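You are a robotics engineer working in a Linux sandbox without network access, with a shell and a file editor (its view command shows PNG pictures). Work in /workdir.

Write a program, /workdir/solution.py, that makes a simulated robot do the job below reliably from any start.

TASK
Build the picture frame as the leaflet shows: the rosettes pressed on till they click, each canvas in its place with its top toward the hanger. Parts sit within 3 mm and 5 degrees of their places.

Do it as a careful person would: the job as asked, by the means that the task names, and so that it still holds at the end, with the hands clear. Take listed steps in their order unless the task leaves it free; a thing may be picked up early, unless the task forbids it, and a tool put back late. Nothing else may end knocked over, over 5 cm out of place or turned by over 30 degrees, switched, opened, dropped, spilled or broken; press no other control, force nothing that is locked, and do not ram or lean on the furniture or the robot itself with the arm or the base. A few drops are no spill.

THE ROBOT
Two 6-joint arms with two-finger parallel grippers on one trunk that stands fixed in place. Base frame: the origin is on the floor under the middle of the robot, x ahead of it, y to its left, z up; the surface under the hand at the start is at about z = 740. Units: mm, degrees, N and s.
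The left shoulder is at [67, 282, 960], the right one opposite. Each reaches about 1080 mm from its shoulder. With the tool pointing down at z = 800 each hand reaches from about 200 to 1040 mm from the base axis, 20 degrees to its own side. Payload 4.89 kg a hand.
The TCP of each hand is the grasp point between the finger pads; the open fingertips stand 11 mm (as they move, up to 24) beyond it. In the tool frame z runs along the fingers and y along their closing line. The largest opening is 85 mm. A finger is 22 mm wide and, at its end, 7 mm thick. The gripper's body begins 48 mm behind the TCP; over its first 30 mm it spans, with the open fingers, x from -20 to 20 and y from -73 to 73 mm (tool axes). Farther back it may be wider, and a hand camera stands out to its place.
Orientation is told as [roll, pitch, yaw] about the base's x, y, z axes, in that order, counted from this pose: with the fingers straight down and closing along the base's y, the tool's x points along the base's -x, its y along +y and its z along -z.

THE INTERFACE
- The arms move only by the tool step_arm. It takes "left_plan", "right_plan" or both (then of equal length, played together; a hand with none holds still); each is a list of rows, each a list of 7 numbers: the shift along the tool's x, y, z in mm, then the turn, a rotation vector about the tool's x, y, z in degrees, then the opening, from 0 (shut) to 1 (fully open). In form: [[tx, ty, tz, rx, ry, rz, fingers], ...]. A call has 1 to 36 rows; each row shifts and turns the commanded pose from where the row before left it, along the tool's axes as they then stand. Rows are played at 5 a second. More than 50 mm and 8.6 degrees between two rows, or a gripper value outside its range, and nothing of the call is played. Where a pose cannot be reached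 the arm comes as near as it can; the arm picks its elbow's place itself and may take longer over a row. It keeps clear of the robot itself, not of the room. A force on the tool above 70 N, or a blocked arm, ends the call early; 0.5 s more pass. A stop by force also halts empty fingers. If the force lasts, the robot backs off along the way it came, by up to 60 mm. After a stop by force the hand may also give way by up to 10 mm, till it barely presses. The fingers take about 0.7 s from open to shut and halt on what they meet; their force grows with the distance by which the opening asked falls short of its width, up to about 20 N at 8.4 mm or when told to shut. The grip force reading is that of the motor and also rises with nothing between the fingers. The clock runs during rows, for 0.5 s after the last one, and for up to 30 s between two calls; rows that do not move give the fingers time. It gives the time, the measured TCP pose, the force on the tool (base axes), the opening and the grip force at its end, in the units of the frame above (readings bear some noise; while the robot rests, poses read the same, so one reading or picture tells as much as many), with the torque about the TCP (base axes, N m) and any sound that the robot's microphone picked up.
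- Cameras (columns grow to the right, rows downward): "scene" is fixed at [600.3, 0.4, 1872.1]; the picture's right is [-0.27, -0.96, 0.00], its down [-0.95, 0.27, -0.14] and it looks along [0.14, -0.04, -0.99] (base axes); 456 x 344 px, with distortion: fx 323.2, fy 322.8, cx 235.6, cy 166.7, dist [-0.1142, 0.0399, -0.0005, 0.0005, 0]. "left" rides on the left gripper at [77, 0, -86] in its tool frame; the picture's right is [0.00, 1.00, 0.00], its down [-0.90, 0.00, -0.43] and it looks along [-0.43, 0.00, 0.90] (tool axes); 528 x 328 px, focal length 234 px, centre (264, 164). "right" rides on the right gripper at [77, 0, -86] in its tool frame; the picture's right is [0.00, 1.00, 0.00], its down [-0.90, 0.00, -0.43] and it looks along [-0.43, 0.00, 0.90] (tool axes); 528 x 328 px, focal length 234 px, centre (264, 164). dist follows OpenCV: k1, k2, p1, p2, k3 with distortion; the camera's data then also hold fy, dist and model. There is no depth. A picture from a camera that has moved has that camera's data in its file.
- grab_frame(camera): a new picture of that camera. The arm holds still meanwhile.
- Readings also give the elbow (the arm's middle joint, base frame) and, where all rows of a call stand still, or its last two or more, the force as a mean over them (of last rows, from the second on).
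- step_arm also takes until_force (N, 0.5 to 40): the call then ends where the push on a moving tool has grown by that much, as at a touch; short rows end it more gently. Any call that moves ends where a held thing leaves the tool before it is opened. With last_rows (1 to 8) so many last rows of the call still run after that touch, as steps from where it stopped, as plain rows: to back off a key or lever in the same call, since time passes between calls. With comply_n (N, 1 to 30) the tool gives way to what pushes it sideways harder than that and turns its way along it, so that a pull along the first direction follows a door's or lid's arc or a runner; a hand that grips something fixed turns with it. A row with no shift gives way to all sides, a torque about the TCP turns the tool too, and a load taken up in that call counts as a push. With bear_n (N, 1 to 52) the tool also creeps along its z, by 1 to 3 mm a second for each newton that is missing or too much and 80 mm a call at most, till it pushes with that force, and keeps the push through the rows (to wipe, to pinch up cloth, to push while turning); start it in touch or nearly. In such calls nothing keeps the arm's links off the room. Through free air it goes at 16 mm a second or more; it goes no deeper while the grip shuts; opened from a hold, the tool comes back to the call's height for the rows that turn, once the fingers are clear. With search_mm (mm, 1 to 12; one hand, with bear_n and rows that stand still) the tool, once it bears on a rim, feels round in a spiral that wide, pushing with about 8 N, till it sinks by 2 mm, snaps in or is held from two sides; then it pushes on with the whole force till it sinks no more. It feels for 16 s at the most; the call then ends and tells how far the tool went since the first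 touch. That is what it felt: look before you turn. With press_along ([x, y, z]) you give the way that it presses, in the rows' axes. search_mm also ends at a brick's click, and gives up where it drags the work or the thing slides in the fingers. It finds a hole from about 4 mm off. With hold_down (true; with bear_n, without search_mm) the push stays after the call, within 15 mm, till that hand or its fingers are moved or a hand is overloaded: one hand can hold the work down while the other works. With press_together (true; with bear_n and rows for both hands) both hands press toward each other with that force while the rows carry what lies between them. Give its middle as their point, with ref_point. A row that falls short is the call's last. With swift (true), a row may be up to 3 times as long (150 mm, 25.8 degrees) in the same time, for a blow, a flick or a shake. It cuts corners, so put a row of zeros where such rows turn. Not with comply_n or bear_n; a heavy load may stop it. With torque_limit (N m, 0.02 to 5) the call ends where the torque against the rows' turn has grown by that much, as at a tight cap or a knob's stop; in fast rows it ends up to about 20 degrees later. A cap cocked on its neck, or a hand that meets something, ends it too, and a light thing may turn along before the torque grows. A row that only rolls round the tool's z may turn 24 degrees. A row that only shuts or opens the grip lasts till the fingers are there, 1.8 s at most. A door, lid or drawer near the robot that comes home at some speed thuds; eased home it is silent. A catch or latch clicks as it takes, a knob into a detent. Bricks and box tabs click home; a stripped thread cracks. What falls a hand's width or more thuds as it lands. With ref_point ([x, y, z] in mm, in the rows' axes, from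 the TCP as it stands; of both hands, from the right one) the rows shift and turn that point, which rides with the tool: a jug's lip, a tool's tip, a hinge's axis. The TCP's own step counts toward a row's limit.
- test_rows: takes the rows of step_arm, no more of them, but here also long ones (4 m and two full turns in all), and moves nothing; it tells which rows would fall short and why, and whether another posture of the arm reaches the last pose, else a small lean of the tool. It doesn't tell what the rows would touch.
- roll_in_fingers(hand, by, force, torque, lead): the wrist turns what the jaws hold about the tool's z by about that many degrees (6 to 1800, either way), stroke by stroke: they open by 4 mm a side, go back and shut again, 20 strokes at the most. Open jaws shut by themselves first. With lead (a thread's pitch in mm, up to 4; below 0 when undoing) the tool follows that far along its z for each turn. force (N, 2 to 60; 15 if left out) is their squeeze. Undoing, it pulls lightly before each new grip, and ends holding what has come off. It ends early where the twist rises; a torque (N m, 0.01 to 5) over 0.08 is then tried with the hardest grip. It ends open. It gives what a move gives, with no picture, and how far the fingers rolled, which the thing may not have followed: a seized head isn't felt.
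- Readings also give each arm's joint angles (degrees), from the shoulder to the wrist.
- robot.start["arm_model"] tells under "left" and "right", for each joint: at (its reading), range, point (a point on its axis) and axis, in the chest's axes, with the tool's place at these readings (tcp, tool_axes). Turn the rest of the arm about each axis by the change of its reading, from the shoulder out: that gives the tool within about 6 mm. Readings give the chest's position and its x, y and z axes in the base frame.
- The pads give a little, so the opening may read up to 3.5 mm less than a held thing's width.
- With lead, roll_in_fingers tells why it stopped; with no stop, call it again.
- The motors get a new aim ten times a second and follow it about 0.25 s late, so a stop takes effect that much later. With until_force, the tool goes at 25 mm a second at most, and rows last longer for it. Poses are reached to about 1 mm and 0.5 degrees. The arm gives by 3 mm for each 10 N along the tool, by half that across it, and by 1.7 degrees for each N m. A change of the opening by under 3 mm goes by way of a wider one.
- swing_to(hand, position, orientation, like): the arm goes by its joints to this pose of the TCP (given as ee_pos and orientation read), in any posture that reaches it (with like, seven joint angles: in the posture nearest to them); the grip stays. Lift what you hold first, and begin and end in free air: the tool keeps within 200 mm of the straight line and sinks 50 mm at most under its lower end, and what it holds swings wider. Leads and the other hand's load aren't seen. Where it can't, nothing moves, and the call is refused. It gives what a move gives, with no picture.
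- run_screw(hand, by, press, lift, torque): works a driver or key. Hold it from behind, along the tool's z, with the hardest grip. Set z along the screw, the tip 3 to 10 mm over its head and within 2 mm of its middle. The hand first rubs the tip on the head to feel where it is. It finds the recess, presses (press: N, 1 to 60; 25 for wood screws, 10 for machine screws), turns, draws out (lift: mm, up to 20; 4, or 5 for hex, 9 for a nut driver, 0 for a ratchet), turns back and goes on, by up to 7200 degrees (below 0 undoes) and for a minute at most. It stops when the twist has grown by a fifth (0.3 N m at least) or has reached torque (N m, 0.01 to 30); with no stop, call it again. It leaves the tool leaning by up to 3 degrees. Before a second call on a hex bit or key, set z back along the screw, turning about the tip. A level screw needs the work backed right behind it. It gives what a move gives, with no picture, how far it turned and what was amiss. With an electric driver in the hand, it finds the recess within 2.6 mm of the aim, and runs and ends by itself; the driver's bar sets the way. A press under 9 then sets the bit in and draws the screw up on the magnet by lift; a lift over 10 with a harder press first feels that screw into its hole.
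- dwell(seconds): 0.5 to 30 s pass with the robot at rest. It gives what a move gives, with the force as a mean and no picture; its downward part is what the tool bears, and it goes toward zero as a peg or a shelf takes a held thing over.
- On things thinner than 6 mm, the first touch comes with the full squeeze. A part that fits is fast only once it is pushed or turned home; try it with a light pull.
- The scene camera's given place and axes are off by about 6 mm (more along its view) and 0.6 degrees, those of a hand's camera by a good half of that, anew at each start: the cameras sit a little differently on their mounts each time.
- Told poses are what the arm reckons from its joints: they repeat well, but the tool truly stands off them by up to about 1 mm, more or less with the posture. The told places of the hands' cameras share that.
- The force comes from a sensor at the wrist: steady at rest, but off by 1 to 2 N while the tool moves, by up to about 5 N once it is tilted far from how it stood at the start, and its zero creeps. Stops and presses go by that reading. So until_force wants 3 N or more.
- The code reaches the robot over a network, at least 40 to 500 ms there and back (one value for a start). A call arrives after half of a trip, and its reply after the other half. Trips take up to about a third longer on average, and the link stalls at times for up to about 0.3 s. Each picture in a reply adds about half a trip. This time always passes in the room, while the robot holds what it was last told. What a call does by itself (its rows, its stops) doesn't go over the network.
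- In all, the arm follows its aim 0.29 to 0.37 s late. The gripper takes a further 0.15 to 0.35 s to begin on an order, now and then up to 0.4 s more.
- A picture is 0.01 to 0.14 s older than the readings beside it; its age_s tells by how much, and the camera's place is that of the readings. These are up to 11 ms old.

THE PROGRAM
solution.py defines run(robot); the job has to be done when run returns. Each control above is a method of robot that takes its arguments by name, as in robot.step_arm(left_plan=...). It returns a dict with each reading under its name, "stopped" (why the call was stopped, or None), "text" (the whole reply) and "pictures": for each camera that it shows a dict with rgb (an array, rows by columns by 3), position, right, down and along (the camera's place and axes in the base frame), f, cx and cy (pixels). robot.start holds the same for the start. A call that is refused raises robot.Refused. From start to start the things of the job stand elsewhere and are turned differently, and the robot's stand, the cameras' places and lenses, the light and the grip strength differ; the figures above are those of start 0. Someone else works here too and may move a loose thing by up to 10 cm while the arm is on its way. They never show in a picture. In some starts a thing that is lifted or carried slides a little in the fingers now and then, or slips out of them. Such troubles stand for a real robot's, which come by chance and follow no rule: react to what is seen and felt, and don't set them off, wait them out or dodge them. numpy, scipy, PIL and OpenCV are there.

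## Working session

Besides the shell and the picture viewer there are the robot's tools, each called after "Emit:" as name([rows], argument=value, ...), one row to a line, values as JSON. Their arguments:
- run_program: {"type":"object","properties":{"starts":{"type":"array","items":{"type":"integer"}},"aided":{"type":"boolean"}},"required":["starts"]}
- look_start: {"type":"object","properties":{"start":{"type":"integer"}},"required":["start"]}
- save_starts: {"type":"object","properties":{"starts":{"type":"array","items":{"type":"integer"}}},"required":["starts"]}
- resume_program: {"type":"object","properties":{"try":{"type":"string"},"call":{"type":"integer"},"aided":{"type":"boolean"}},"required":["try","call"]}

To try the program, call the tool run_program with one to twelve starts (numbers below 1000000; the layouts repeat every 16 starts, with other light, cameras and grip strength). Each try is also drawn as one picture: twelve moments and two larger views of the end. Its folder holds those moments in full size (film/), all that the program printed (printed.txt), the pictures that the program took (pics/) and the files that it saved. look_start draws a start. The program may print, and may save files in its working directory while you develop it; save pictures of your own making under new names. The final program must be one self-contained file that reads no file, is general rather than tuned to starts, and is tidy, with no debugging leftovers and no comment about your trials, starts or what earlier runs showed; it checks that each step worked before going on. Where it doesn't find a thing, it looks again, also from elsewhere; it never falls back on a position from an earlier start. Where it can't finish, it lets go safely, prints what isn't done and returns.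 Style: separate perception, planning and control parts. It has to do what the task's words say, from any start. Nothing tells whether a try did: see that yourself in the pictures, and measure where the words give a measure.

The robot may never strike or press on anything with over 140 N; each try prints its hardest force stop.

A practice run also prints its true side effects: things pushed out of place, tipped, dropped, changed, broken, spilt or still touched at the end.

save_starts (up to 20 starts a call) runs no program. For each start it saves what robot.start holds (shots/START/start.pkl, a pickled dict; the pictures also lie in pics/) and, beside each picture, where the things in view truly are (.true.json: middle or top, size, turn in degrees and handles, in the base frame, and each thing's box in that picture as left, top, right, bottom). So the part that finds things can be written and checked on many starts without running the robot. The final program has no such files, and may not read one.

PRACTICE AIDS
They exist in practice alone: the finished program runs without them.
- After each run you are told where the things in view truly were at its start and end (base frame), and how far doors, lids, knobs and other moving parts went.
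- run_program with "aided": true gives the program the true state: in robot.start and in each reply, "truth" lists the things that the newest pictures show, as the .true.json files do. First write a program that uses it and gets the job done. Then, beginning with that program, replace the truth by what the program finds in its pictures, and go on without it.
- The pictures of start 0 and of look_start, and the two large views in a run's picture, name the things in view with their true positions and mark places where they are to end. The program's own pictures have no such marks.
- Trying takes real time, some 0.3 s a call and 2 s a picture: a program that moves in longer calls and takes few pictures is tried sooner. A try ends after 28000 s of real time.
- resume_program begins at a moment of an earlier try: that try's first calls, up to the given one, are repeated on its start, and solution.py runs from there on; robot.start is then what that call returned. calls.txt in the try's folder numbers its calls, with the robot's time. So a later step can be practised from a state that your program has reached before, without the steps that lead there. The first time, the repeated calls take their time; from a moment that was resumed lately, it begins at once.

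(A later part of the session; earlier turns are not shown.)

```bash
cd /workdir && cat src/a_*.py src/b_*.py
```

```text
"""Builds the gallery picture frame of the leaflet with two arms and their hand cameras.

Sections: geometry, the kit, perception, planning, control, the job.
Units are mm, degrees and N. A pose is a 4 x 4 matrix in the base frame unless named otherwise.
"""
import itertools
from collections import Counter
from dataclasses import dataclass, replace
from functools import cache, cached_property, lru_cache

import cv2
import numpy as np
from scipy.optimize import least_squares, linear_sum_assignment
from scipy.spatial.transform import Rotation

# ======================================================================================
# Geometry
# ======================================================================================

UP = np.array([0.0, 0.0, 1.0])
TOOL_DOWN = np.diag([-1.0, 1.0, -1.0])


def turn(axis, degrees):
    """Rotation about the axis 'x', 'y' or 'z'."""
    c, s = np.cos(np.radians(degrees)), np.sin(np.radians(degrees))
    i, j = {"x": (1, 2), "y": (2, 0), "z": (0, 1)}[axis]
    rotation = np.eye(3)
    rotation[i, i], rotation[i, j], rotation[j, i], rotation[j, j] = c, -s, s, c
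    return rotation


def pose(position=(0, 0, 0), rotation=None):
    result = np.eye(4)
    result[:3, 3] = position
    if rotation is not None:
        result[:3, :3] = rotation
    return result


def level(x, y, z, yaw=0.0):
    """Pose of something that lies level."""
    return pose((x, y, z), turn("z", yaw))


def raised(place, height):
    return pose((0, 0, height)) @ place


def inverse(place):
    return pose(-place[:3, :3].T @ place[:3, 3], place[:3, :3].T)


def apply(place, points):
    return np.asarray(points, float) @ place[:3, :3].T + place[:3, 3]


def twist(vector):
    """Pose from a shift and a rotation vector."""
    return pose(vector[:3], cv2.Rodrigues(np.radians(np.asarray(vector[3:6], float)))[0])


def twists(vectors):
    """The same for many vectors."""
    result = np.tile(np.eye(4), (len(vectors), 1, 1))
    result[:, :3, 3], result[:, :3, :3] = vectors[:, :3], Rotation.from_rotvec(vectors[:, 3:], degrees=True).as_matrix()
    return result


def untwist(place):
    return np.r_[place[:3, 3], Rotation.from_matrix(place[:3, :3]).as_rotvec(degrees=True)]


def yaw_of(place):
    return np.degrees(np.arctan2(place[1, 0], place[0, 0]))


def tilt_of(place):
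    return np.degrees(np.arccos(np.clip(place[2, 2], -1, 1)))


def wrap(angle, period=360.0):
    return (angle + period / 2) % period - period / 2


def distance(first, second):
    """Level distance between two poses."""
    return float(np.hypot(*(first[:2, 3] - second[:2, 3])))


def angle_between(first, second):
    return float(np.linalg.norm(untwist(inverse(first) @ second)[3:]))


def corners_of(boxes):
    return np.array([corner for low, high in boxes for corner in itertools.product(*zip(low, high))])


def first_hits(origins, ways, boxes, margin=0.0):
    """For each ray, after how many times its way it meets the first of the boxes; infinite if never."""
    ways = np.where(abs(ways) < 1e-9, 1e-9, ways)[:, None]
    first = (boxes[:, 0] - margin - origins[..., None, :]) / ways
    second = (boxes[:, 1] + margin - origins[..., None, :]) / ways
    enter, leave = np.minimum(first, second).max(2), np.maximum(first, second).min(2)
    return np.where(leave > np.maximum(enter, 0), enter, np.inf).min(1)


def rays_blocked(eye, points, boxes, margin):
    """For each point, whether one of the boxes lies between it and the eye."""
    return first_hits(points, eye - points, boxes, margin) < 1


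class Shape:
    """A rigid body as boxes (for occlusion and clearance), as points along its edges and as patches of colour."""

    def __init__(self, spacing=2.5):
        self.spacing = spacing
        self.samples = []
        self.solids = []
        self.patches = []       # from above: (colour, x, y, half length, half width or None if round)
        self.picture = None     # on its top, with pixels of 2.5 mm

    def edge(self, start, end, normal, other_normal, crease=True, warm_side=0):
        """An edge between two faces. A crease also shows when both of them face the camera.

        warm_side is 1 if, seen from outside, the colour to its left is the warmer, -1 if the colder, else 0.
        """
        start, end = np.array(start, float), np.array(end, float)
        length = np.linalg.norm(end - start)
        count = max(1, round(length / self.spacing))
        for share in (np.arange(count) + 0.5) / count:
            self.samples.append(np.r_[start + share * (end - start), (end - start) / length,
                                      normal, other_normal, crease, warm_side])

    def marking(self, points, warm_side=0):
        """A line on a level face."""
        for start, end in zip(points[:-1], points[1:]):
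            self.edge(start, end, UP, UP, warm_side=warm_side)

    def prism(self, profile, near, far, crease=True):
        """An anticlockwise (x, z) profile drawn out along y."""
        profile = np.array(profile, float)
        run = np.roll(profile, -1, 0) - profile
        normals = np.c_[run[:, 1], np.zeros(len(run)), -run[:, 0]] / np.hypot(*run.T)[:, None]
        for (x, z), (dx, dz), normal, before in zip(profile, run, normals, np.roll(normals, 1, 0)):
            self.edge((x, near, z), (x, far, z), before, normal, crease)
            self.edge((x, near, z), (x + dx, near, z + dz), normal, (0, -1, 0), crease)
            self.edge((x, far, z), (x + dx, far, z + dz), normal, (0, 1, 0), crease)

    def block(self, low, high, crease=True):
        profile = [(low[0], low[2]), (high[0], low[2]), (high[0], high[2]), (low[0], high[2])]
        self.prism(profile, low[1], high[1], crease)
        self.solids.append((low, high))

    def lathe(self, centre, profile, facets, lobes=0.0, creases=()):
        """A (radius, z) profile swept round an upright axis, with eight lobes of that relative height."""
        angle = np.arange(facets) * 2 * np.pi / facets
        swell = 1 + lobes * (1 - np.cos(8 * angle)) / 2
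        rings = np.array([np.c_[centre[0] + r * swell * np.cos(angle), centre[1] + r * swell * np.sin(angle),
                                np.full(facets, z)] for r, z in profile])
        sides = np.cross(np.roll(rings, -1, 1)[:-1] - rings[:-1], rings[1:] - rings[:-1])
        sides /= np.linalg.norm(sides, axis=2, keepdims=True)
        faces = np.concatenate([np.tile(-UP, (1, facets, 1)), sides, np.tile(UP, (1, facets, 1))])
        for j, i in itertools.product(range(len(profile)), range(facets)):
            self.edge(rings[j, i], rings[j, (i + 1) % facets], faces[j, i], faces[j + 1, i], j in creases)
            if j + 1 < len(profile):
                self.edge(rings[j, i], rings[j + 1, i], faces[j + 1, i - 1], faces[j + 1, i], False)

    @cached_property
    def edges(self):
        """Points, tangents, the normals of the two faces, the crease flags and the warm sides."""
        table = np.array(self.samples)
        return table[:, 0:3], table[:, 3:6], table[:, 6:9], table[:, 9:12], table[:, 12] > 0, table[:, 13]

    @cached_property
    def boxes(self):
        return np.array(self.solids, float)

    @cached_property
    def corners(self):
        return corners_of([(self.boxes[:, 0].min(0), self.boxes[:, 1].max(0))])


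# ======================================================================================
# The kit: its parts and where the leaflet puts them
# ======================================================================================
# A part's own frame lies in the middle of its underside, x along its length. The y axis of
# the board points to the hanger, and that of a canvas to the top of its picture.

TABLE_Z = 740.0
BOARD_TOP, PAD_TOP, PEG_TOP = 7.55, 10.3, 29.0
PEG_X, PEG_Y = 127.55, 67.7
CELL_X, CELL_Y = 79.7, 29.85
RAIL_HALF_WIDTH, RAIL_HEIGHT = 11.55, 13.7
DIVIDER_HALF_WIDTH, DIVIDER_HEIGHT, NOTCH_HALF_WIDTH = 4.0, 12.65, 4.55
CANVAS_HEIGHT = 17.4
HANGER = (0.0, 97.0, 4.0)
PEGS = list(itertools.product((-PEG_X, PEG_X), (-PEG_Y, PEG_Y)))
CELLS = list(itertools.product((-CELL_X, 0.0, CELL_X), (-CELL_Y, CELL_Y)))

GREEN, WOOD, PAD, BROWN = (135, 170, 130), (187, 171, 109), (53, 56, 44), (105, 72, 39)
GOLD, WHITE, HOLE = (155, 124, 28), (194, 196, 164), (35, 22, 12)

#MOTIFS#


def motif_picture(name):
    """The picture on a canvas as an array whose rows run along its y axis."""
    palette, *rows = MOTIFS[name].split()
    colours = np.frombuffer(bytes.fromhex(palette), np.uint8).reshape(-1, 3)
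    digits = np.array([int(digit, 16) for digit in "".join(rows)])
    return colours[digits.reshape(20, 28)[::-1]].astype(np.float32)


@dataclass(eq=False)
class Kind:
    """What is known about one sort of part."""
    name: str
    shape: Shape
    size: tuple             # length, width, height
    symmetry: float = 180   # the smallest turn that leaves it the same
    grips: tuple = ()       # where to hold it: (shift along x, yaw of the tool, width between the pads)
    tip_height: float = 4.5  # of the fingertips over its underside
    landmarks: tuple = ()   # points that fix it lengthwise; the hand's camera must see one of them
    motif: str = None
    entry_height: float = RAIL_HEIGHT  # over its seat, from where it may touch pegs or walls
    release_height: float = 0.0  # over its seat, where the fingers have no room to take it all the way
    mounted: tuple = ()     # (shape, pose) of what has been fitted to it


def make_board():
    shape = Shape(3.0)
    shape.block((-139.12, -79.3, 0), (139.12, 79.3, BOARD_TOP))
    for x, y in CELLS:
        shape.block((x - 35, y - 25, BOARD_TOP), (x + 35, y + 25, PAD_TOP), crease=False)
    for x, y in PEGS:
        shape.lathe((x, y), [(3, BOARD_TOP), (3, PEG_TOP - 2), (1.8, PEG_TOP)], 12)
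        shape.solids.append(((x - 2.1, y - 2.1, BOARD_TOP), (x + 2.1, y + 2.1, PEG_TOP)))
    shape.patches = [(WOOD, 0, 0, 139.12, 79.3)] + [(PAD, x, y, 35, 25) for x, y in CELLS]
    return Kind("board", shape, (278.3, 158.6, BOARD_TOP))


def make_rail(name, hole, lap_below, shifts):
    end, body = hole + 12.0, hole - 12.55
    w, h, lap = RAIL_HALF_WIDTH, RAIL_HEIGHT, 6.5 if lap_below else 7.4
    shape = Shape()
    if lap_below:
        right = [(end, 0), (end, lap), (body, lap), (body, h)]
    else:
        right = [(body, 0), (body, lap), (end, lap), (end, h)]
    shape.prism(right + [(-x, z) for x, z in reversed(right)], -w, w)
    shape.solids = [((-body, -w, 0), (body, w, h)),
                    ((-end, -w, 0 if lap_below else lap), (end, w, lap if lap_below else h))]
    face = lap if lap_below else h
    angle = np.linspace(0, 2 * np.pi, 17)
    shape.patches = [(BROWN, 0, 0, end, w)]
    for side in (-1, 1):
        shape.marking(np.c_[side * hole + 3.6 * np.cos(angle), 3.6 * np.sin(angle), np.full(17, face)])
        for border in (-1, 1):
            y = side * 8.03 + border * 0.88
            shape.marking([(-body, y, h + 0.3), (body, y, h + 0.3)], warm_side=-border)
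        shape.patches += [(GOLD, 0, side * 8, body, 1.0), (HOLE, side * hole, 0, 3.5, None)]
    grips = tuple((x, yaw, 2 * w) for x in shifts for yaw in (0, 180))
    return Kind(name, shape, (2 * end, 2 * w, h), grips=grips, landmarks=((-hole, 0, face), (hole, 0, face)),
                entry_height=PEG_TOP - BOARD_TOP - (0 if lap_below else lap))


def make_divider(name, end, notches, open_above, shifts):
    w, h, n = DIVIDER_HALF_WIDTH, DIVIDER_HEIGHT, NOTCH_HALF_WIDTH
    rim = h if open_above else 0
    floor = 5.8 if open_above else h - 5.8
    cut = [point for x in notches for point in ((x - n, rim), (x - n, floor), (x + n, floor), (x + n, rim))]
    shape = Shape(2.0)
    if open_above:
        shape.prism([(-end, 0), (end, 0), (end, h)] + cut[::-1] + [(-end, h)], -w, w)
    else:
        shape.prism([(-end, 0)] + cut + [(end, 0), (end, h), (-end, h)], -w, w)
    stops = [-end] + [x + side * n for x in notches for side in (-1, 1)] + [end]
    shape.solids = [((a, -w, 0), (b, w, h)) for a, b in zip(stops[::2], stops[1::2])]
    shape.solids.append(((-end, -w, 0 if open_above else floor), (end, w, floor if open_above else h)))
    marks = [-end, end] + (list(notches) if open_above else [])
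    shape.patches = [(WHITE, 0, 0, end, w + 1)]
    grips = tuple((x, yaw, 2 * w) for x in shifts for yaw in (0, 180))
    return Kind(name, shape, (2 * end, 2 * w, h), grips=grips, landmarks=tuple((x, 0, h) for x in marks))


def make_rosette():
    shape = Shape()
    shape.lathe((0, 0), [(10.5, 0), (10.5, 8.6), (8.3, 11.0)], 32, lobes=0.098, creases=(1,))
    shape.solids = [((-10, -4, 0), (10, 4, 8.5)), ((-4, -10, 0), (4, 10, 8.5)),
                    ((-7.2, -7.2, 0), (7.2, 7.2, 8.5)), ((-3, -3, 0), (3, 3, 13.4))]
    shape.patches = [(GOLD, 0, 0, 12, None)]
    return Kind("rosette", shape, (22.8, 22.8, 8.6), symmetry=45,
                grips=tuple((0, yaw, 22.3) for yaw in range(0, 360, 45)), tip_height=2.2,
                entry_height=PEG_TOP - BOARD_TOP - RAIL_HEIGHT)


def make_canvas(motif):
    shape = Shape(2.0)
    shape.block((-35, -25, 0), (35, 25, CANVAS_HEIGHT))
    shape.patches, shape.picture = [(WHITE, 0, 0, 36, 26)], motif_picture(motif)
    grips = tuple((0, yaw, 70.0 if yaw % 180 else 50.0) for yaw in range(0, 360, 90))
    return Kind(motif + " canvas", shape, (70, 50, CANVAS_HEIGHT), symmetry=360, grips=grips, tip_height=9.0,
                motif=motif, entry_height=BOARD_TOP + RAIL_HEIGHT - PAD_TOP, release_height=3.2)


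BOARD = make_board()
LONG_RAIL = make_rail("long rail", PEG_X, True, (0, -25, 25, -40, 40, -50, 50, -60, 60, -75, 75, -95, 95))
SHORT_RAIL = make_rail("short rail", PEG_Y, False, (0, -20, 20, -40, 40))
ROSETTE = make_rosette()
LONG_DIVIDER = make_divider("long divider", 114.85, (-CELL_X / 2, CELL_X / 2), True, (0, -20, 20, -65, 65, -95, 95))
SHORT_DIVIDER = make_divider("short divider", 54.9, (0,), False, (0, -21, 21, -28, 28, -40, 40))
CANVASES = {motif: make_canvas(motif) for motif in MOTIFS}


@dataclass(eq=False)
class Slot:
    """A place on the board, in the board's frame, and the kind of part that belongs there."""
    kind: Kind
    seat: np.ndarray
    label: str


def canvas_slots(motifs, y):
    return [Slot(CANVASES[motif], level(x, y, PAD_TOP), motif + " canvas")
            for motif, x in zip(motifs, (-CELL_X, 0, CELL_X))]


SIDES, ENDS = {-1: "left", 1: "right"}, {-1: "bottom", 1: "top"}
STEPS = [
    [Slot(LONG_RAIL, level(0, s * PEG_Y, BOARD_TOP), f"{ENDS[s]} rail") for s in ENDS],
    [Slot(SHORT_RAIL, level(s * PEG_X, 0, BOARD_TOP, 90), f"{SIDES[s]} rail") for s in SIDES],
    [Slot(ROSETTE, level(s * PEG_X, e * PEG_Y, BOARD_TOP + RAIL_HEIGHT), f"{ENDS[e]} {SIDES[s]} rosette")
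     for s in SIDES for e in ENDS],
    [Slot(LONG_DIVIDER, level(0, 0, BOARD_TOP), "long divider")],
    [Slot(SHORT_DIVIDER, level(s * CELL_X / 2, 0, BOARD_TOP, 90), f"{SIDES[s]} short divider") for s in SIDES],
    canvas_slots(("hill", "palm", "sunflower"), CELL_Y) + canvas_slots(("harbour", "cat", "poppy"), -CELL_Y),
]
SLOTS = [slot for step in STEPS for slot in step]


@dataclass(eq=False)
class Part:
    """One loose thing, where it was last seen."""
    kind: Kind
    place: np.ndarray
    score: float = 1.0

    @property
    def is_stray(self):
        """Whether it does not simply lie on the table."""
        return self.place[2, 3] > TABLE_Z + 1 or tilt_of(self.place) > 1


# --------------------------------------------------------------------------------------
# The hand
# --------------------------------------------------------------------------------------

MAX_OPENING = 85.0
FINGER_HALF_WIDTH, FINGER_THICKNESS = 11.0, 7.0
CAMERA_MOUNT = pose((76.8, 0, -85.75), turn("y", -25.486) @ turn("z", 90))


def finger_length(gap):
    """How far the fingertips stand beyond the TCP."""
    return float(np.interp(gap, [0, 26, 42, 56, 71, 85], [24.1, 24.0, 22.5, 20.1, 16.4, 11.4]))


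def hand_boxes(gap):
    """The gripper's body and fingers in the tool frame."""
    tip, inner = finger_length(gap), gap / 2
    finger = [((-FINGER_HALF_WIDTH, inner, tip - 40), (FINGER_HALF_WIDTH, inner + FINGER_THICKNESS, tip)),
              ((-8, inner, tip - 40), (8, inner + 13, tip - 15)),
              ((-14, inner, tip - 58), (14, inner + 28, tip - 38)),
              ((-20, inner, -90), (20, inner + 40, tip - 53))]
    mirrored = [((low[0], -high[1], low[2]), (high[0], -low[1], high[2])) for low, high in finger]
    return np.array([((-20, -45, -130), (20, 45, -59))] + finger + mirrored, float)
```

```bash
cd /workdir && sed -n 1,420p src/c_perception.py
```

```text
# ======================================================================================
# Perception
# ======================================================================================

GAMMA = 2.2
EDGE_TOLERANCE = 0.6    # by how many mm an edge may lie off and still count
WARMTH = np.array([1, 1, -1], np.float32)


@dataclass
class Camera:
    """What has been learnt about one hand camera."""
    mount: np.ndarray               # its pose in the tool frame
    table_colour: np.ndarray = None


def sample(image, pixels, interpolation=cv2.INTER_LINEAR):
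    return cv2.remap(image, np.asarray(pixels, np.float32), None, interpolation, borderMode=cv2.BORDER_REPLICATE)


def recent_property(method):
    """A property that is remembered for the last few objects only, to spare memory."""
    return property(lru_cache(maxsize=4)(method))


class View:
    """A picture of a hand camera with the state of that hand."""
    DIRECTIONS = 12

    def __init__(self, picture, camera, tool_position, gap):
        axes = Rotation.from_matrix(np.c_[picture["right"], picture["down"], picture["along"]]).as_matrix()
        self.tool = pose(tool_position, axes @ CAMERA_MOUNT[:3, :3].T)
        self.camera, self.gap = camera, gap
        self.rgb = picture["rgb"]
        self.focal = picture["f"]
        self.centre = np.array([picture["cx"], picture["cy"]]) - 0.5
        self.size = np.array(self.rgb.shape[1::-1])

    @property
    def eye(self):
        return self.tool @ self.camera.mount

    @recent_property
    def smooth(self):
        return cv2.GaussianBlur(self.rgb.astype(np.float32), (0, 0), 0.7)

    @cached_property
    def exposure(self):
        return np.clip(np.percentile(self.smooth[..., 1], 80) / 170, 0.5, 1.2)

    @recent_property
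    def light_gradients(self):
        """Gradients of the linear light, across and down. In these, blur does not shift an edge."""
        light = cv2.GaussianBlur((self.rgb.astype(np.float32) / 255) ** GAMMA, (0, 0), 0.7)
        return cv2.Scharr(light, -1, 1, 0) / 32, cv2.Scharr(light, -1, 0, 1) / 32

    @recent_property
    def gain(self):
        """Turns a step of linear light into one of grey levels, alike for dim and bright pictures."""
        grey = np.maximum(cv2.GaussianBlur(self.smooth, (0, 0), 2.0), 40) / 255
        return (255 / GAMMA / grey ** (GAMMA - 1) / self.exposure).astype(np.float32)

    @recent_property
    def edge_maps(self):
        """For each direction of an edge's normal, how much every pixel looks like such an edge.

        The value is negative where the colours grow colder in that direction.
        """
        across, down = (cv2.Scharr(self.smooth, -1, *order) / (32 * self.exposure) for order in ((1, 0), (0, 1)))
        xx, xy, yy = (across * across).sum(2), (across * down).sum(2), (down * down).sum(2)
        warmer_across, warmer_down = across @ WARMTH, down @ WARMTH
        maps = np.empty((self.DIRECTIONS, *xx.shape), np.float16)
        for index, angle in enumerate(np.arange(self.DIRECTIONS) * np.pi / self.DIRECTIONS):
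            c, s = np.float32(np.cos(angle)), np.float32(np.sin(angle))
            normal = np.sqrt(np.maximum(xx * c * c + 2 * xy * c * s + yy * s * s, 0))
            along = np.sqrt(np.maximum(xx + yy - normal ** 2, 0))
            strength = np.maximum(normal - along, 0)
            maps[index] = np.copysign(strength / (strength + 10), warmer_across * c + warmer_down * s)
        return maps

    def project(self, points, eye=None):
        local = apply(inverse(self.eye if eye is None else eye), points)
        return local[..., :2] / np.maximum(local[..., 2:], 1) * self.focal + self.centre

    def sees(self, points, occluders=(), border=5):
        """Which points lie in the picture, hidden neither by the hand nor by a (shape, pose) given."""
        pixels = self.project(points)
        seen = ((pixels > border) & (pixels < self.size - 1 - border)).all(1)
        screens = [(hand_boxes(self.gap + 2.2), self.tool, 1.5)] + [(s.boxes, place, 0.8) for s, place in occluders]
        for boxes, place, margin in screens:
            back, left = inverse(place), np.flatnonzero(seen)
            seen[left] = ~rays_blocked(apply(back, self.eye[:3, 3]), apply(back, points[left]), boxes, margin)
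        return seen

    def free_pixels(self):
        """A mask of the picture without its rim and without the hand."""
        free = np.zeros(self.size[::-1], np.uint8)
        free[2:-2, 2:-2] = 1
        for low, high in hand_boxes(self.gap):
            corners = apply(self.tool, corners_of([(low - 2, high + 2)]))
            corners = corners[apply(inverse(self.eye), corners)[:, 2] > 5]
            cv2.fillConvexPoly(free, cv2.convexHull(self.project(corners).astype(np.int32)), 0)
        return free

    def visible_edges(self, shape, place, occluders):
        """Points and tangents (base frame) and warm sides of the edges of a body that show in this picture."""
        points, tangents, normals, other_normals, creases, warm_sides = shape.edges
        eye = apply(inverse(place), self.eye[:3, 3])
        front, other_front = ((n * (eye - points)).sum(1) > 0 for n in (normals, other_normals))
        index = np.flatnonzero((front != other_front) | (front & creases))
        index = index[~rays_blocked(eye, points[index], shape.boxes, -0.15)]
        index = index[self.sees(apply(place, points[index]), occluders)]
        return apply(place, points[index]), tangents[index] @ place[:3, :3].T, warm_sides[index]


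class Outline:
    """The edges that a group of bodies should show in one view, and where the picture has them."""

    def __init__(self, view, bodies, occluders=()):
        self.view = view
        found = [view.visible_edges(shape, place, [*occluders, *bodies[:i], *bodies[i + 1:]])
                 for i, (shape, place) in enumerate(bodies)]
        self.points, tangents, self.warm_sides = (np.concatenate(column) for column in zip(*found))
        self.pixels = view.project(self.points)
        along = view.project(self.points + 0.3 * tangents) - self.pixels
        self.along = along / (np.linalg.norm(along, axis=1, keepdims=True) + 1e-9)
        self.normals = self.along[:, ::-1] * (1, -1)
        self.scale = view.focal / apply(inverse(view.eye), self.points)[:, 2]

    def flow(self, frame):
        """How the points move in the picture for each of the six small motions in that frame."""
        steps = [frame @ twist(0.05 * unit) @ inverse(frame) for unit in np.eye(6)]
        return np.stack([(self.view.project(apply(step, self.points)) - self.pixels) / 0.05 for step in steps], 2)

    def jacobian(self, frame):
        return np.einsum("ki,kij->kj", self.normals, self.flow(frame))

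    def edgeness(self, index, shifts):
        """How much the picture looks like their edge at some of the points, after each of many shifts (px)."""
        pixels = self.pixels[index, :, None].astype(np.float32) + shifts
        u, v = (np.clip(np.rint(pixels[:, i]).astype(np.int32), 0, self.view.size[i] - 1) for i in (0, 1))
        angle = np.arctan2(self.normals[index, 1], self.normals[index, 0])
        half_turns, direction = np.divmod(np.rint(angle / np.pi * View.DIRECTIONS).astype(int), View.DIRECTIONS)
        found = self.view.edge_maps[direction[:, None], v, u].astype(np.float32)
        wrong_way = found * (self.warm_sides[index] * (-1.0) ** half_turns).astype(np.float32)[:, None] < 0
        return np.where(wrong_way, 0, abs(found))

    def measure(self, reach):
        """Offset (px) along the normal to the best edge within reach, and its strength."""
        offsets = np.arange(-reach - 1, reach + 1.01, 0.25)
        line = self.pixels[:, None] + offsets[:, None] * self.normals[:, None]
        slope = sum(sample(gradient, line + k * self.along[:, None], cv2.INTER_CUBIC) * weight[:, None, None]
                    for k in (-1, 0, 1) for gradient, weight in zip(self.view.light_gradients, self.normals.T)) / 3
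        size = np.linalg.norm(slope * sample(self.view.gain, self.pixels[:, None]), axis=2)
        peaks = np.zeros_like(size)
        peaks[:, 2:-2] = size[:, 2:-2] * ((size[:, 2:-2] >= size[:, 1:-3]) & (size[:, 2:-2] > size[:, 3:-1]))
        peaks[slope @ WARMTH * self.warm_sides[:, None] < 0] = 0
        rows = np.arange(len(size))
        best = (peaks * np.exp(-0.5 * (offsets / reach) ** 2)).argmax(1)
        strength = peaks[rows, best]
        best = np.clip(best, 2, len(offsets) - 3)
        before, peak, after = (size[rows, best + k] for k in (-2, 0, 2))
        fraction = np.clip((before - after) / (2 * (before - 2 * peak + after) - 1e-9), -0.5, 0.5)
        return offsets[best] + 0.5 * fraction, strength


@dataclass
class Fit:
    """A rigid correction of where some bodies were thought to be."""
    motion: np.ndarray
    support: float              # share of their edges that the pictures confirm, in the worst direction
    spread: np.ndarray = None   # standard errors in the frame of the fit


def shifted(bodies, motion):
    return [(shape, motion @ place) for shape, place in bodies]


def edge_weights(residuals, strength, noise):
    return np.clip((strength - 2) / 12, 0, 1) / (1 + (residuals / (2 * noise)) ** 2) / noise ** 2 / 3


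def search_motion(outlines, frame, ranges):
    """The motion within the ranges that lays the outlines best on the edges of their pictures."""
    free = np.flatnonzero(ranges)
    flows = [outline.flow(frame)[..., free] for outline in outlines]
    across = [np.einsum("ki,kij->kj", o.normals, flow) ** 2 for o, flow in zip(outlines, flows)]
    total = np.vstack(across).sum(0) + 1e-9
    speed = np.sqrt((np.vstack(across) ** 2).sum(0) / total)
    counts = np.maximum(np.asarray(ranges)[free] * speed / 1.3, 1)
    counts *= min(1.0, (12000 / np.prod(2 * counts + 1)) ** (1 / len(free)))
    axes = [np.linspace(-1, 1, 2 * max(1, round(count)) + 1) for count in counts]
    shares = np.array(list(itertools.product(*axes)), np.float32)
    grid = shares * np.asarray(ranges, np.float32)[free]
    score = -0.02 * len(free) * (shares ** 2).mean(1)
    stride = max(1, sum(len(o.points) for o in outlines) // 300)
    for outline, flow, squares in zip(outlines, flows, across):
        index = np.arange(0, len(flow), stride)
        for batch in np.array_split(index, len(index) // 30 + 1):
            found = outline.edgeness(batch, flow[batch].astype(np.float32) @ grid.T)
            score += stride * (squares[batch] / total).sum(1).astype(np.float32) @ found
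    best = np.zeros(6)
    best[free] = grid[score.argmax()]
    return best


def fit_bodies(views, bodies, frame, ranges, spreads, occluders=()):
    """Moves a rigid group of (shape, pose) onto the pictures' edges.

    ranges says how far to search, and spreads how far it is likely to be off, for the three shifts
    and the three turns in the given frame.
    """
    def trace(vector):
        motion = frame @ twist(vector) @ inverse(frame)
        outlines = [Outline(view, shifted(bodies, motion), occluders) for view in views]
        return motion, [outline for outline in outlines if len(outline.points) > 5]

    vector = np.zeros(6)
    motion, outlines = trace(vector)
    if outlines and np.any(ranges):
        vector = search_motion(outlines, frame, ranges)
    stiffness = np.diag(1 / np.square(spreads))
    for reach in (3.5, 2.5, 1.5, 1.5):
        motion, outlines = trace(vector)
        if not outlines:
            return Fit(np.eye(4), 0.0, np.asarray(spreads, float))
        jacobian = np.vstack([outline.jacobian(motion @ frame) for outline in outlines])
        offsets, strength = np.hstack([outline.measure(reach) for outline in outlines])
        step = np.zeros(6)
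        for _ in range(4):
            weights = edge_weights(offsets - jacobian @ step, strength, max(0.3, reach / 5))
            hessian = jacobian.T @ (jacobian * weights[:, None]) + stiffness
            step = np.linalg.solve(hessian, jacobian.T @ (weights * offsets) - stiffness @ vector)
        vector = untwist(twist(vector) @ twist(step))
    tolerance = np.maximum(0.9, EDGE_TOLERANCE * np.concatenate([outline.scale for outline in outlines]))
    confirmed = (abs(offsets - jacobian @ step) < tolerance) & (strength > 3.5)
    squares = jacobian[:, np.asarray(spreads) >= 1.5] ** 2
    support = min([confirmed.mean(), *(confirmed @ squares / (squares.sum(0) + 1e-9))])
    return Fit(frame @ twist(vector) @ inverse(frame), support, np.sqrt(np.diag(np.linalg.inv(hessian))))


def fit_lying(views, part, occluders=(), shift=6.0, swing=6.0):
    """Refines a loose part in the plane that it lies in. Returns its pose and the support for it."""
    swing = min(swing, np.degrees(1.5 * shift / (part.kind.size[0] / 2)))
    if part.kind is ROSETTE:
        swing = ROSETTE.symmetry / 2
    fit = fit_bodies(views, [(part.kind.shape, part.place)], part.place, (shift, shift, 0, 0, 0, swing),
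                     (10, 10, 0.6, 0.02, 0.02, 30), occluders)
    moved = inverse(part.place) @ fit.motion @ part.place
    return part.place @ level(*moved[:2, 3], 0, yaw_of(moved)), fit.support


def shows_length(kind, held, width):
    """Whether the hand's camera sees a landmark of a held part well enough to place it lengthwise."""
    if not kind.landmarks:
        return True
    points = apply(held, kind.landmarks)
    local, nudged = (apply(inverse(CAMERA_MOUNT), p) for p in (points, points + held[:3, 0]))
    rays, nudged_rays = local[:, :2] / local[:, 2:], nudged[:, :2] / nudged[:, 2:]
    return bool(((abs(rays) < (1.0, 0.62)).all(1) & (np.linalg.norm(nudged_rays - rays, axis=1) > 1 / 215)
                 & ~rays_blocked(CAMERA_MOUNT[:3, 3], points, hand_boxes(width), 1)).any())


def fit_held(view, kind, held, doubt, occluders=()):
    """Refines the pose of a part in the tool frame. It can only have slid and swung between the pads.

    With a doubt of zero it is taken to have kept its depth and pitch, which one picture shows least well.
    """
    place = view.tool @ held
    closing = view.tool[:3, 1]
    along = np.cross(closing, place[:3, 2])
    along /= np.linalg.norm(along)
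    pinch = apply(view.tool, (0, 0, finger_length(view.gap) - 4))
    frame = pose(pinch, np.c_[along, closing, np.cross(along, closing)])
    slide = max(doubt, 1) * shows_length(kind, held, view.gap)
    pitch = 0 if kind is ROSETTE else doubt * min(6.0, np.degrees(8 / kind.size[0]))
    ranges = (2.5 * slide, 0, 2.5 * doubt, 0, pitch, 0)
    spreads = (2 * slide + 0.02, 0.7, 0.12 + 1.5 * doubt, 0.3, 0.12 + pitch / 2, 5 if kind is ROSETTE else 0.7)
    fit = fit_bodies([view], [(kind.shape, place)], frame, ranges, spreads, occluders)
    return inverse(view.tool) @ fit.motion @ place, fit.support


def track_held(view, kind, held, keen, occluders=()):
    """The pose of a part in the fingers and its support. If not keen, only a plain slide is believed."""
    firm, firm_support = fit_held(view, kind, held, 0, occluders)
    if firm_support > 0.7 and (kind is ROSETTE or not keen):
        return firm, firm_support
    fits = []
    for doubt in (1, 2, 4):
        loose, support = fit_held(view, kind, held, doubt, occluders)
        fits.append((loose, support - 0.03 * (doubt - 1)))
        if support > 0.75:
            break
    loose, support = max(fits, key=lambda fit: fit[1])
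    slide = abs(apply(inverse(firm) @ loose, kind.shape.corners) - kind.shape.corners).max()
    if support > max(firm_support + 0.15, 0.5) or keen and slide > 2.5 and support > max(firm_support - 0.05, 0.5):
        return loose, support
    return firm, firm_support


def fit_frame(views, bodies, occluders=(), shift=4.0):
    """Refines the pose of the board, the first of the bodies, together with those that are on it."""
    board = bodies[0][1]
    frame = pose(np.r_[np.mean([view.tool[:2, 3] for view in views], 0), TABLE_Z])
    flat = level(*board[:2, 3], TABLE_Z, yaw_of(board))
    fit = fit_bodies(views, shifted(bodies, flat @ inverse(board)), frame, (shift, shift, 1.2, 0, 0, shift / 3),
                     (4, 4, 0.3, 0.03, 0.03, 2), occluders)
    return fit.motion @ flat, fit.support


def fit_fitted(views, kind, place, occluders, play=2.0):
    """Refines a part that lies flat in its slot, within so many mm of a pose."""
    swing = ROSETTE.symmetry / 2 if kind is ROSETTE else np.degrees(1.5 * play / kind.size[0])
    ranges = np.array((play, play, 0, 0, 0, swing)) * (play > 1)
    fit = fit_bodies(views, [(kind.shape, place)], place, ranges, (play, play, 0.02, 0.01, 0.01, swing), occluders)
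    return fit.motion @ place, fit.support


def calibrate(views, board):
    """Finds how a camera sits on its hand from its views of the board. Returns the board's pose or None."""
    camera = views[0].camera
    sightings = []
    for view in views:
        frame = pose(board[:3, 3], view.eye[:3, :3])
        seen = board
        for ranges in ((12, 12, 12, 0, 0, 0), (3, 3, 3, 0, 0, 2)):
            fit = fit_bodies([view], [(BOARD.shape, seen)], frame, ranges, (20, 20, 20, 1, 1, 3))
            seen = fit.motion @ seen
        if fit.support > 0.45:
            sightings.append((view, seen))
    if len(sightings) < 4:
        return None
    relative = [inverse(view.eye) @ seen for view, seen in sightings]

    def misfit(vector):
        mount, place = CAMERA_MOUNT @ twist(vector[:6]), board @ twist(vector[6:])
        errors = [untwist(inverse(place) @ view.tool @ mount @ seen) / (0.2, 0.2, 0.3, 0.12, 0.12, 0.05)
                  for (view, _), seen in zip(sightings, relative)]
        upright = [(place[2, 3] - TABLE_Z) / 0.5, *np.degrees(place[:2, 2]) / 0.05]
        return np.r_[np.ravel(errors), upright, vector[:6] / (4, 4, 4, 0.5, 0.5, 0.5)]

    solution = least_squares(misfit, np.zeros(12), loss="soft_l1")
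    if np.sqrt(np.mean(np.minimum(solution.fun ** 2, 100))) > 2.5:
        return None
    camera.mount = CAMERA_MOUNT @ twist(solution.x[:6])
    place = board @ twist(solution.x[6:])
    return level(*place[:3, 3], yaw_of(place))


# --------------------------------------------------------------------------------------
# Finding things by their colours
# --------------------------------------------------------------------------------------

def tints(colours, table_colour):
    """Brightness, redness and blueness against the table: alike in any light and camera."""
    ratio = np.log((np.asarray(colours, np.float32) + 12) / (np.asarray(table_colour, np.float32) + 12))
    mix = np.array([[0.2, 1.5, 0], [0.3, -1.5, -0.7], [0.1, 0, 0.7]], np.float32)
    return ratio @ mix


def paint(colours, shape, x, y):
    """Paints in the colours that a shape shows from above at points of its own frame."""
    for colour, centre_x, centre_y, half_x, half_y in shape.patches:
        dx, dy = abs(x - centre_x), abs(y - centre_y)
        colours[np.hypot(dx, dy) <= half_x if half_y is None else (dx <= half_x) & (dy <= half_y)] = colour
    if shape.picture is not None:
        inside = (abs(x) < 34.9) & (abs(y) < 24.9)
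        colours[inside] = sample(shape.picture, np.dstack([x + 33.75, y + 23.75]) / 2.5)[inside]


def look_from_above(kind, x, y):
    """The colours that a part on the table shows at a grid of points of its own frame."""
    colours = np.full((*x.shape, 3), GREEN, np.float32)
    for shape, place in ((kind.shape, pose()), *kind.mounted):
        local = apply(inverse(place), np.dstack([x, y, np.zeros_like(x)]))
        paint(colours, shape, local[..., 0], local[..., 1])
    return colours


def likeness(first, second):
    first, second = (a.reshape(-1, 3) - a.reshape(-1, 3).mean(0) for a in (first, second))
    return float((first * second).sum() / (np.linalg.norm(first) * np.linalg.norm(second) + 1e-9))


def motif_match(view, kind, place, occluders=()):
    """How well a canvas' face shows its picture, and the same for what tells its top from its bottom."""
    x, y = np.meshgrid(np.arange(-31.25, 32, 2.5), np.arange(-21.25, 22, 2.5))
    points = apply(place, np.dstack([x, y, np.full_like(x, CANVAS_HEIGHT)]))
    visible = view.sees(points.reshape(-1, 3), occluders, border=1).reshape(x.shape)
    paired = visible & visible[::-1, ::-1]
    if paired.mean() < 0.3:
        return 0.0, 0.0
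    blurred = cv2.GaussianBlur(view.smooth, (0, 0), 1.0)
    seen = tints(sample(blurred, view.project(points)), view.camera.table_colour)
    known = tints(look_from_above(kind, x, y), GREEN)
    even = known + known[::-1, ::-1]
    calm = 1 / (1 + sum(slope ** 2 for slope in np.gradient(even, axis=(0, 1))).sum(2, keepdims=True) / 0.1)
    lopsided = [(calm * (picture - picture[::-1, ::-1]))[paired] for picture in (seen, known)]
    return likeness(seen[visible], known[visible]), likeness(*lopsided)


def hanger_side(views, board):
    """Above zero if the brass ring lies on the board's +y side, below if on the other."""
    angle = np.radians(np.arange(20, 161, 10))
    evidence = []
    for side in (1, -1):
        peaks = []
        for view in views:
            ring = np.stack([np.c_[r * np.cos(angle), side * (HANGER[1] - 10 + r * np.sin(angle)),
                                   np.full(len(angle), HANGER[2])] for r in np.arange(7, 18)])
            points = apply(board, ring)
            if view.sees(points.reshape(-1, 3)).all():
                colours = tints(sample(view.smooth, view.project(points)), view.camera.table_colour)
                peaks.append(np.median(np.ptp(colours[..., 1] - colours[..., 2], axis=0)))
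        evidence.append(np.median(peaks) if peaks else 0.0)
    return evidence[0] - evidence[1]


def look_template(kind, yaw, step):
    """A zero-mean picture of a part with a rim of table, and the area that it covers."""
```

```bash
cd /workdir && sed -n 421,720p src/c_perception.py
```

```text
    half = np.array(kind.size[:2]) / 2 + (3 if kind.motif else 10)
    extent = np.ceil(abs(turn("z", yaw)[:2, :2]) @ half / step)
    x, y = np.meshgrid(*(np.arange(-2 * n, 2 * n + 1) * step / 2 for n in extent))
    x, y = np.moveaxis(np.dstack([x, y]) @ turn("z", yaw)[:2, :2], 2, 0)
    picture = tints(cv2.GaussianBlur(look_from_above(kind, x, y), (0, 0), 1.3)[::2, ::2], GREEN)
    area = ((abs(x) <= half[0]) & (abs(y) <= half[1]))[::2, ::2]
    return (picture - picture[area].mean(0)) * area[..., None], area.astype(np.float32)


def match_look(image, step, kind, yaws):
    """For each pixel of a map of tints, the best likeness to a part that lies there, and its yaw."""
    stack = np.dstack([image, (image ** 2).sum(2)])
    best, best_yaw = np.zeros(image.shape[:2], np.float32), np.zeros(image.shape[:2])
    for yaw in yaws:
        template, area = look_template(kind, yaw, step)
        match = sum(cv2.filter2D(image[..., c], -1, template[..., c]) for c in range(3))
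        sums = cv2.filter2D(stack, -1, area)
        energy = np.maximum(sums[..., 3] - (sums[..., :3] ** 2).sum(2) / area.sum(), 1e-6)
        own = (template ** 2).sum()
        score = match / np.sqrt(own * np.maximum(energy, 0.3 * own)) * np.minimum(1, 4 * own / energy)
        best_yaw[score > best] = yaw
        best = np.maximum(best, score)
    return best, best_yaw


class TableMap:
    """Some views laid together into one picture of the table from above."""
    STEP = 2.0
    PLANE = TABLE_Z + 12

    def __init__(self, views, low=(560, -740), high=(1240, 740)):
        self.low = np.array(low, float)
        x, y = np.meshgrid(*(np.arange(a, b, self.STEP) for a, b in zip(low, high)))
        self.points = np.dstack([x, y, np.full_like(x, self.PLANE)])
        warped = [self._warp(view) for view in views]
        self._learn_table_colours(views, warped)
        total = sum(weight for _, weight in warped)
        self.seen = total > 0
        self.image = sum(tints(colours, view.camera.table_colour) * weight[..., None]
                         for view, (colours, weight) in zip(views, warped)) / (total[..., None] + 1e-30)
        self.image = self.image.astype(np.float32)
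        self.bare = self.seen & (abs(self.image[..., 1]) < 0.2) & (abs(self.image[..., 2]) < 0.2)

    @classmethod
    def around(cls, views, place):
        return cls(views, place[:2, 3] - 300, place[:2, 3] + 300)

    def _warp(self, view):
        pixels = view.project(self.points)
        inset = sample(cv2.distanceTransform(view.free_pixels(), cv2.DIST_L2, 3), pixels)
        span = np.linalg.norm(self.points - view.eye[:3, 3], axis=2)
        return sample(view.smooth, pixels), (np.minimum(inset / 12, 1) ** 3 * (300 / span) ** 16)

    def _learn_table_colours(self, views, warped):
        middle = (self.points[..., 0] > 660) & (self.points[..., 0] < 1060) & (abs(self.points[..., 1]) < 560)
        for camera in (view.camera for view in views):
            if camera.table_colour is None:
                colours = np.vstack([colours[(weight > 0) & middle]
                                     for view, (colours, weight) in zip(views, warped) if view.camera is camera])
                greenness = (colours[:, 1] + 1) / (colours[:, 0] + 1)
                camera.table_colour = np.median(colours[greenness >= np.percentile(greenness, 35)], axis=0)

    def _disc(self, radius):
        size = 2 * round(radius / self.STEP) + 1
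        return cv2.getStructuringElement(cv2.MORPH_ELLIPSE, (size, size))

    def _hull(self, mask):
        result = np.zeros(mask.shape, np.uint8)
        if mask.any():
            cv2.fillConvexPoly(result, cv2.convexHull(cv2.findNonZero(mask.astype(np.uint8))), 1)
        return result > 0

    @cached_property
    def _extent(self):
        bare = cv2.morphologyEx(self.bare.astype(np.uint8), cv2.MORPH_OPEN, self._disc(8))
        _, labels, stats, _ = cv2.connectedComponentsWithStats(bare)
        areas = np.r_[0, stats[1:, cv2.CC_STAT_AREA]]
        return self._hull(areas[labels] > 0.2 * areas.max())

    @cached_property
    def leaflet(self):
        """What the leaflet at the back of the table stands on or hides."""
        paper = (self.image[..., 1] > 0.22) & (self.image[..., 0] > -0.05) & (self.image[..., 2] > 0)
        paper &= self._extent & (self.points[..., 0] > BACK_LIMIT)
        return self._hull(cv2.morphologyEx(paper.astype(np.uint8), cv2.MORPH_OPEN, self._disc(12)))

    @cached_property
    def top(self):
        """Where the table top is."""
        return self._extent & ~self.leaflet

    def lookup(self, mask, points):
        """The values of a mask of this map at points on the table; False outside it."""
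        column, row = np.moveaxis(np.rint((points[..., :2] - self.low) / self.STEP).astype(int), -1, 0)
        inside = (row >= 0) & (row < mask.shape[0]) & (column >= 0) & (column < mask.shape[1])
        return inside & mask[np.clip(row, 0, mask.shape[0] - 1), np.clip(column, 0, mask.shape[1] - 1)]

    @cached_property
    def _coarse(self):
        return cv2.pyrDown(self.image)

    def find(self, kind, allowed, count):
        """Up to count best matches of a kind whose middles lie in the allowed mask."""
        swing = np.clip(np.degrees(20 / kind.size[0]), 4, 15)
        yaws = [0.0] if kind is ROSETTE else np.arange(0, kind.symmetry, swing)
        score, best_yaw = match_look(self._coarse, 2 * self.STEP, kind, yaws)
        score[~allowed[::2, ::2]] = 0
        found = []
        while len(found) < count and score.max() > 0.4:
            row, column = np.unravel_index(score.argmax(), score.shape)
            yaws = best_yaw[row, column] + swing * np.linspace(-2 / 3, 2 / 3, 5)
            found.append(self._refine(kind, 2 * row, 2 * column, yaws))
            score[self.covered_by(found[-1], 8)[::2, ::2]] = 0
            score[row, column] = 0
        return found

    def _refine(self, kind, row, column, yaws):
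        half = round((np.hypot(*kind.size[:2]) / 2 + 24) / self.STEP)
        window = np.pad(self.image, ((half, half), (half, half), (0, 0)))
        window = window[row:row + 2 * half + 1, column:column + 2 * half + 1]
        middle = slice(half - 3, half + 4)
        score, best_yaw = (grid[middle, middle] for grid in match_look(window, self.STEP, kind, yaws))
        best = np.unravel_index(score.argmax(), score.shape)
        x, y = self.low + self.STEP * np.array([column + best[1] - 3, row + best[0] - 3])
        return Part(kind, level(x, y, TABLE_Z, best_yaw[best]), float(score[best]))

    def covered_by(self, part, margin):
        local = apply(inverse(part.place), self.points)
        return (abs(local[..., :2]) < np.array(part.kind.size[:2]) / 2 + margin).all(2)


def detect(table_map, views, wanted, allowed, least_support=0.0):
    """Looks for so many parts of each kind in the allowed mask of a map. Large things are looked for first."""
    found = []
    for kind in sorted(wanted, key=lambda kind: -kind.size[0] * kind.size[1]):
        candidates = []
        for part in table_map.find(kind, allowed, wanted[kind] + 2):
            near = sorted(views, key=lambda view: -view.sees(apply(part.place, kind.shape.corners)).sum()
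                          + distance(view.eye, part.place) / 1000)[:2]
            place, support = fit_lying(near, part, shift=8)
            if kind.motif:
                place = upright_canvas(near[0], kind, place)
            if support >= least_support:
                candidates.append(Part(kind, place, (2 * part.score + support) / 3))
        for part in sorted(candidates, key=lambda part: -part.score)[:wanted[kind]]:
            if part.score > 0.5:
                found.append(part)
                allowed = allowed & ~table_map.covered_by(part, 3)
    return found


def upright_canvas(view, kind, place):
    """The pose of a canvas, turned half round if its picture shows the other way up."""
    return place @ level(0, 0, 0, 180) if motif_match(view, kind, place)[1] < 0 else place




# --------------------------------------------------------------------------------------
# Finding a part in any pose, also on top of others
# --------------------------------------------------------------------------------------

def colour_misfit(seen, expected):
    """From 0 for like tints to 1 for quite unlike ones. Light and shade count for less."""
    squares = (seen - expected) ** 2 @ np.array([0.4, 1, 1], np.float32)
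    return squares / (squares + 0.09)


@cache
def probes_of(kind):
    """Points of a part that show a known tint from every side, and those tints."""
    length, width, height = kind.size
    if kind.motif:
        x, y = np.meshgrid(np.linspace(-31, 31, 10), np.linspace(-21, 21, 7))
        blurred = cv2.GaussianBlur(kind.shape.picture, (0, 0), 0.8)
        colours = sample(blurred, np.dstack([x + 33.75, y + 23.75]) / 2.5).reshape(-1, 3)
        return np.c_[x.ravel(), y.ravel(), np.full(x.size, height)], tints(colours, GREEN)
    axes = [np.linspace(-half + 1.5, half - 1.5, count)
            for half, count in ((length / 2, 5 if kind is ROSETTE else 14), (width / 2, 5 if kind is ROSETTE else 3))]
    points = np.array(list(itertools.product(*axes, (1.5, height - 1.5))))
    boxes = kind.shape.boxes
    points = points[((points[:, None] > boxes[:, 0]) & (points[:, None] < boxes[:, 1])).all(2).any(1)]
    return points, tints([kind.shape.patches[0][0]] * len(points), GREEN)


class Surprise:
    """One view at half its size, set against what the table with some known bodies should look like."""

    def __init__(self, view, bodies):
        self.view = view
        self.free = view.free_pixels()[::2, ::2]
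        self.seen = tints(cv2.pyrDown(view.smooth), view.camera.table_colour)
        expected, self.depth = self._render(bodies)
        self.misfit = colour_misfit(self.seen, tints(cv2.GaussianBlur(expected, (0, 0), 0.6), GREEN))

    def _render(self, bodies):
        view, size = self.view, self.free.shape
        pixels = 2 * np.indices(size)[::-1].reshape(2, -1).T
        rays = np.c_[(pixels - view.centre) / view.focal, np.ones(len(pixels))]
        colours, depth = np.full((*size, 3), GREEN, np.float32), np.full(size, np.inf)
        for shape, place in bodies:
            eye = inverse(place) @ view.eye
            ways = rays @ eye[:3, :3].T
            aimed = np.isfinite(first_hits(eye[:3, 3], ways, shape.corners[None, [0, -1]]))
            hits = np.full(len(rays), np.inf)
            hits[aimed] = first_hits(eye[:3, 3], ways[aimed], shape.boxes)
            nearest = hits.reshape(size) < depth
            depth[nearest] = hits.reshape(size)[nearest]
            points = 0.999 * (eye[:3, 3] + np.minimum(hits, 1e4)[:, None] * ways).reshape(*size, 3)
            paint(colours, shape, np.where(nearest, points[..., 0], 1e4), points[..., 1])
        return colours, depth

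    def locate(self, points):
        """The pixels of points, and whether the points would show there."""
        local = apply(inverse(self.view.eye), points)
        pixels = np.rint((local[..., :2] / np.maximum(local[..., 2:], 1) * self.view.focal + self.view.centre) / 2)
        index = tuple(np.clip(pixels[..., 1 - i], 0, self.free.shape[i] - 1).astype(int) for i in (0, 1))
        return index, (self.free[index] > 0) & (local[..., 2] < self.depth[index] + 2)

    def gains(self, points, colours):
        """How much better these tints at these points explain the picture, and which of the points show."""
        index, shown = self.locate(points)
        return (self.misfit[index] - colour_misfit(self.seen[index], colours)) * shown, shown


def presence(surprises, kind, place):
    """From -1 to 1: whether the colours speak for a part at that pose. It is 0 if too little of it would show."""
    points, colours = probes_of(kind)
    gains, shown = np.hstack([surprise.gains(apply(place, points), colours) for surprise in surprises])
    return gains.sum() / shown.sum() if shown.sum() >= len(points) / 5 else 0.0


def colour_scores(surprises, kind, places):
    """For many poses, how much a part in each of them would explain of the pictures."""
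    probes, colours = probes_of(kind)
    scores = []
    for batch in np.array_split(places, len(places) // 1000 + 1):
        points = np.einsum("nij,kj->nki", batch[:, :3, :3], probes) + batch[:, None, :3, 3]
        sunk = np.maximum(TABLE_Z - points[..., 2].min(1), 0)
        scores.append(np.mean([surprise.gains(points, colours)[0].mean(1) for surprise in surprises], 0) - 0.02 * sunk)
    return np.concatenate(scores)


def likely_poses(surprises, kind, middles, count):
    """The level poses, with their middles at some of the given points, for which the colours speak most."""
    odd, shown = 0, 0
    for surprise in surprises:
        index, visible = surprise.locate(middles)
        odd, shown = odd + surprise.misfit[index] * visible, shown + visible
    oddness = odd / np.maximum(shown, 2)
    middles = middles[np.argsort(-oddness)[:min(3000, max(1, (oddness > 0.3).sum()))]]
    yaws = np.arange(0, kind.symmetry, 45 if kind is ROSETTE else np.clip(np.degrees(24 / kind.size[0]), 5, 18))
    places = twists(np.array([(x, y, z - kind.size[2] / 2, 0, 0, yaw) for x, y, z in middles for yaw in yaws]))
    scores = colour_scores(surprises, kind, places)
    for _ in range(count):
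        best = places[scores.argmax()]
        yield best
        scores[(abs(apply(inverse(best), places[:, :3, 3])[:, :2]) < np.array(kind.size[:2]) / 2 + 5).all(1)] = -1


def climb(surprises, kind, place):
    """Moves a pose to where the colours speak most for it, by trying ever closer clouds of poses round it."""
    random = np.random.default_rng(0)
    swing = 0 if kind is ROSETTE else np.clip(np.degrees(20 / kind.size[0]), 5, 12)
    spread = np.array([max(4, kind.size[0] / 20), 4, 5, swing if kind.motif else 0, swing, swing])
    for _ in range(12):
        steps = random.normal(size=(400, 6)) * spread
        best = steps[np.argsort(-colour_scores(surprises, kind, place @ twists(steps)))[:40]]
        place, spread = place @ twist(best.mean(0)), 1.2 * best.std(0)
    return place


def fit_stray(views, kind, place, occluders):
    """Refines a part in all directions. Returns its pose and the support for it."""
    middle = pose((0, 0, kind.size[2] / 2))
    swing, roll = (np.degrees(4 / size) for size in kind.size[:2])
    for ranges in ((5, 2.5, 3, 0, 0, ROSETTE.symmetry / 2 if kind is ROSETTE else 0), (0, 1, 1.5, roll, swing, swing),
                   (2, 1, 1, 0, 0, 0)):
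        fit = fit_bodies(views, [(kind.shape, place)], place @ middle, ranges, (3, 3, 3, 3, 3, 5), occluders)
        place = fit.motion @ place
    return place, fit.support


def find_stray(views, kind, bodies, middles):
    """Looks for a part that the known bodies do not account for, with its middle near one of some points."""
    surprises = [Surprise(view, bodies) for view in views]
    place = max((climb(surprises, kind, place) for place in likely_poses(surprises, kind, middles, 3)),
                key=lambda place: colour_scores(surprises, kind, place[None])[0])
    if presence(surprises, kind, place) < 0.05:
        return None
    middle = pose((0, 0, kind.size[2] / 2))
    fits = []
    for roll in (0, 90, -90, 180) if kind.landmarks else (0,):
        rolled, support = fit_stray(views, kind, place @ middle @ pose(rotation=turn("x", roll)) @ inverse(middle), bodies)
        fits.append(Part(kind, rolled, support + 0.1 * (roll == 0)))
    part = max(fits, key=lambda part: part.score)
    if abs(apply(part.place, kind.shape.corners[::2])[:, 2] - TABLE_Z).max() < 3 + 2 * (kind is ROSETTE):
        part.place = level(*part.place[:2, 3], TABLE_Z, yaw_of(part.place))
    return part if part.score > 0.35 else None
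```

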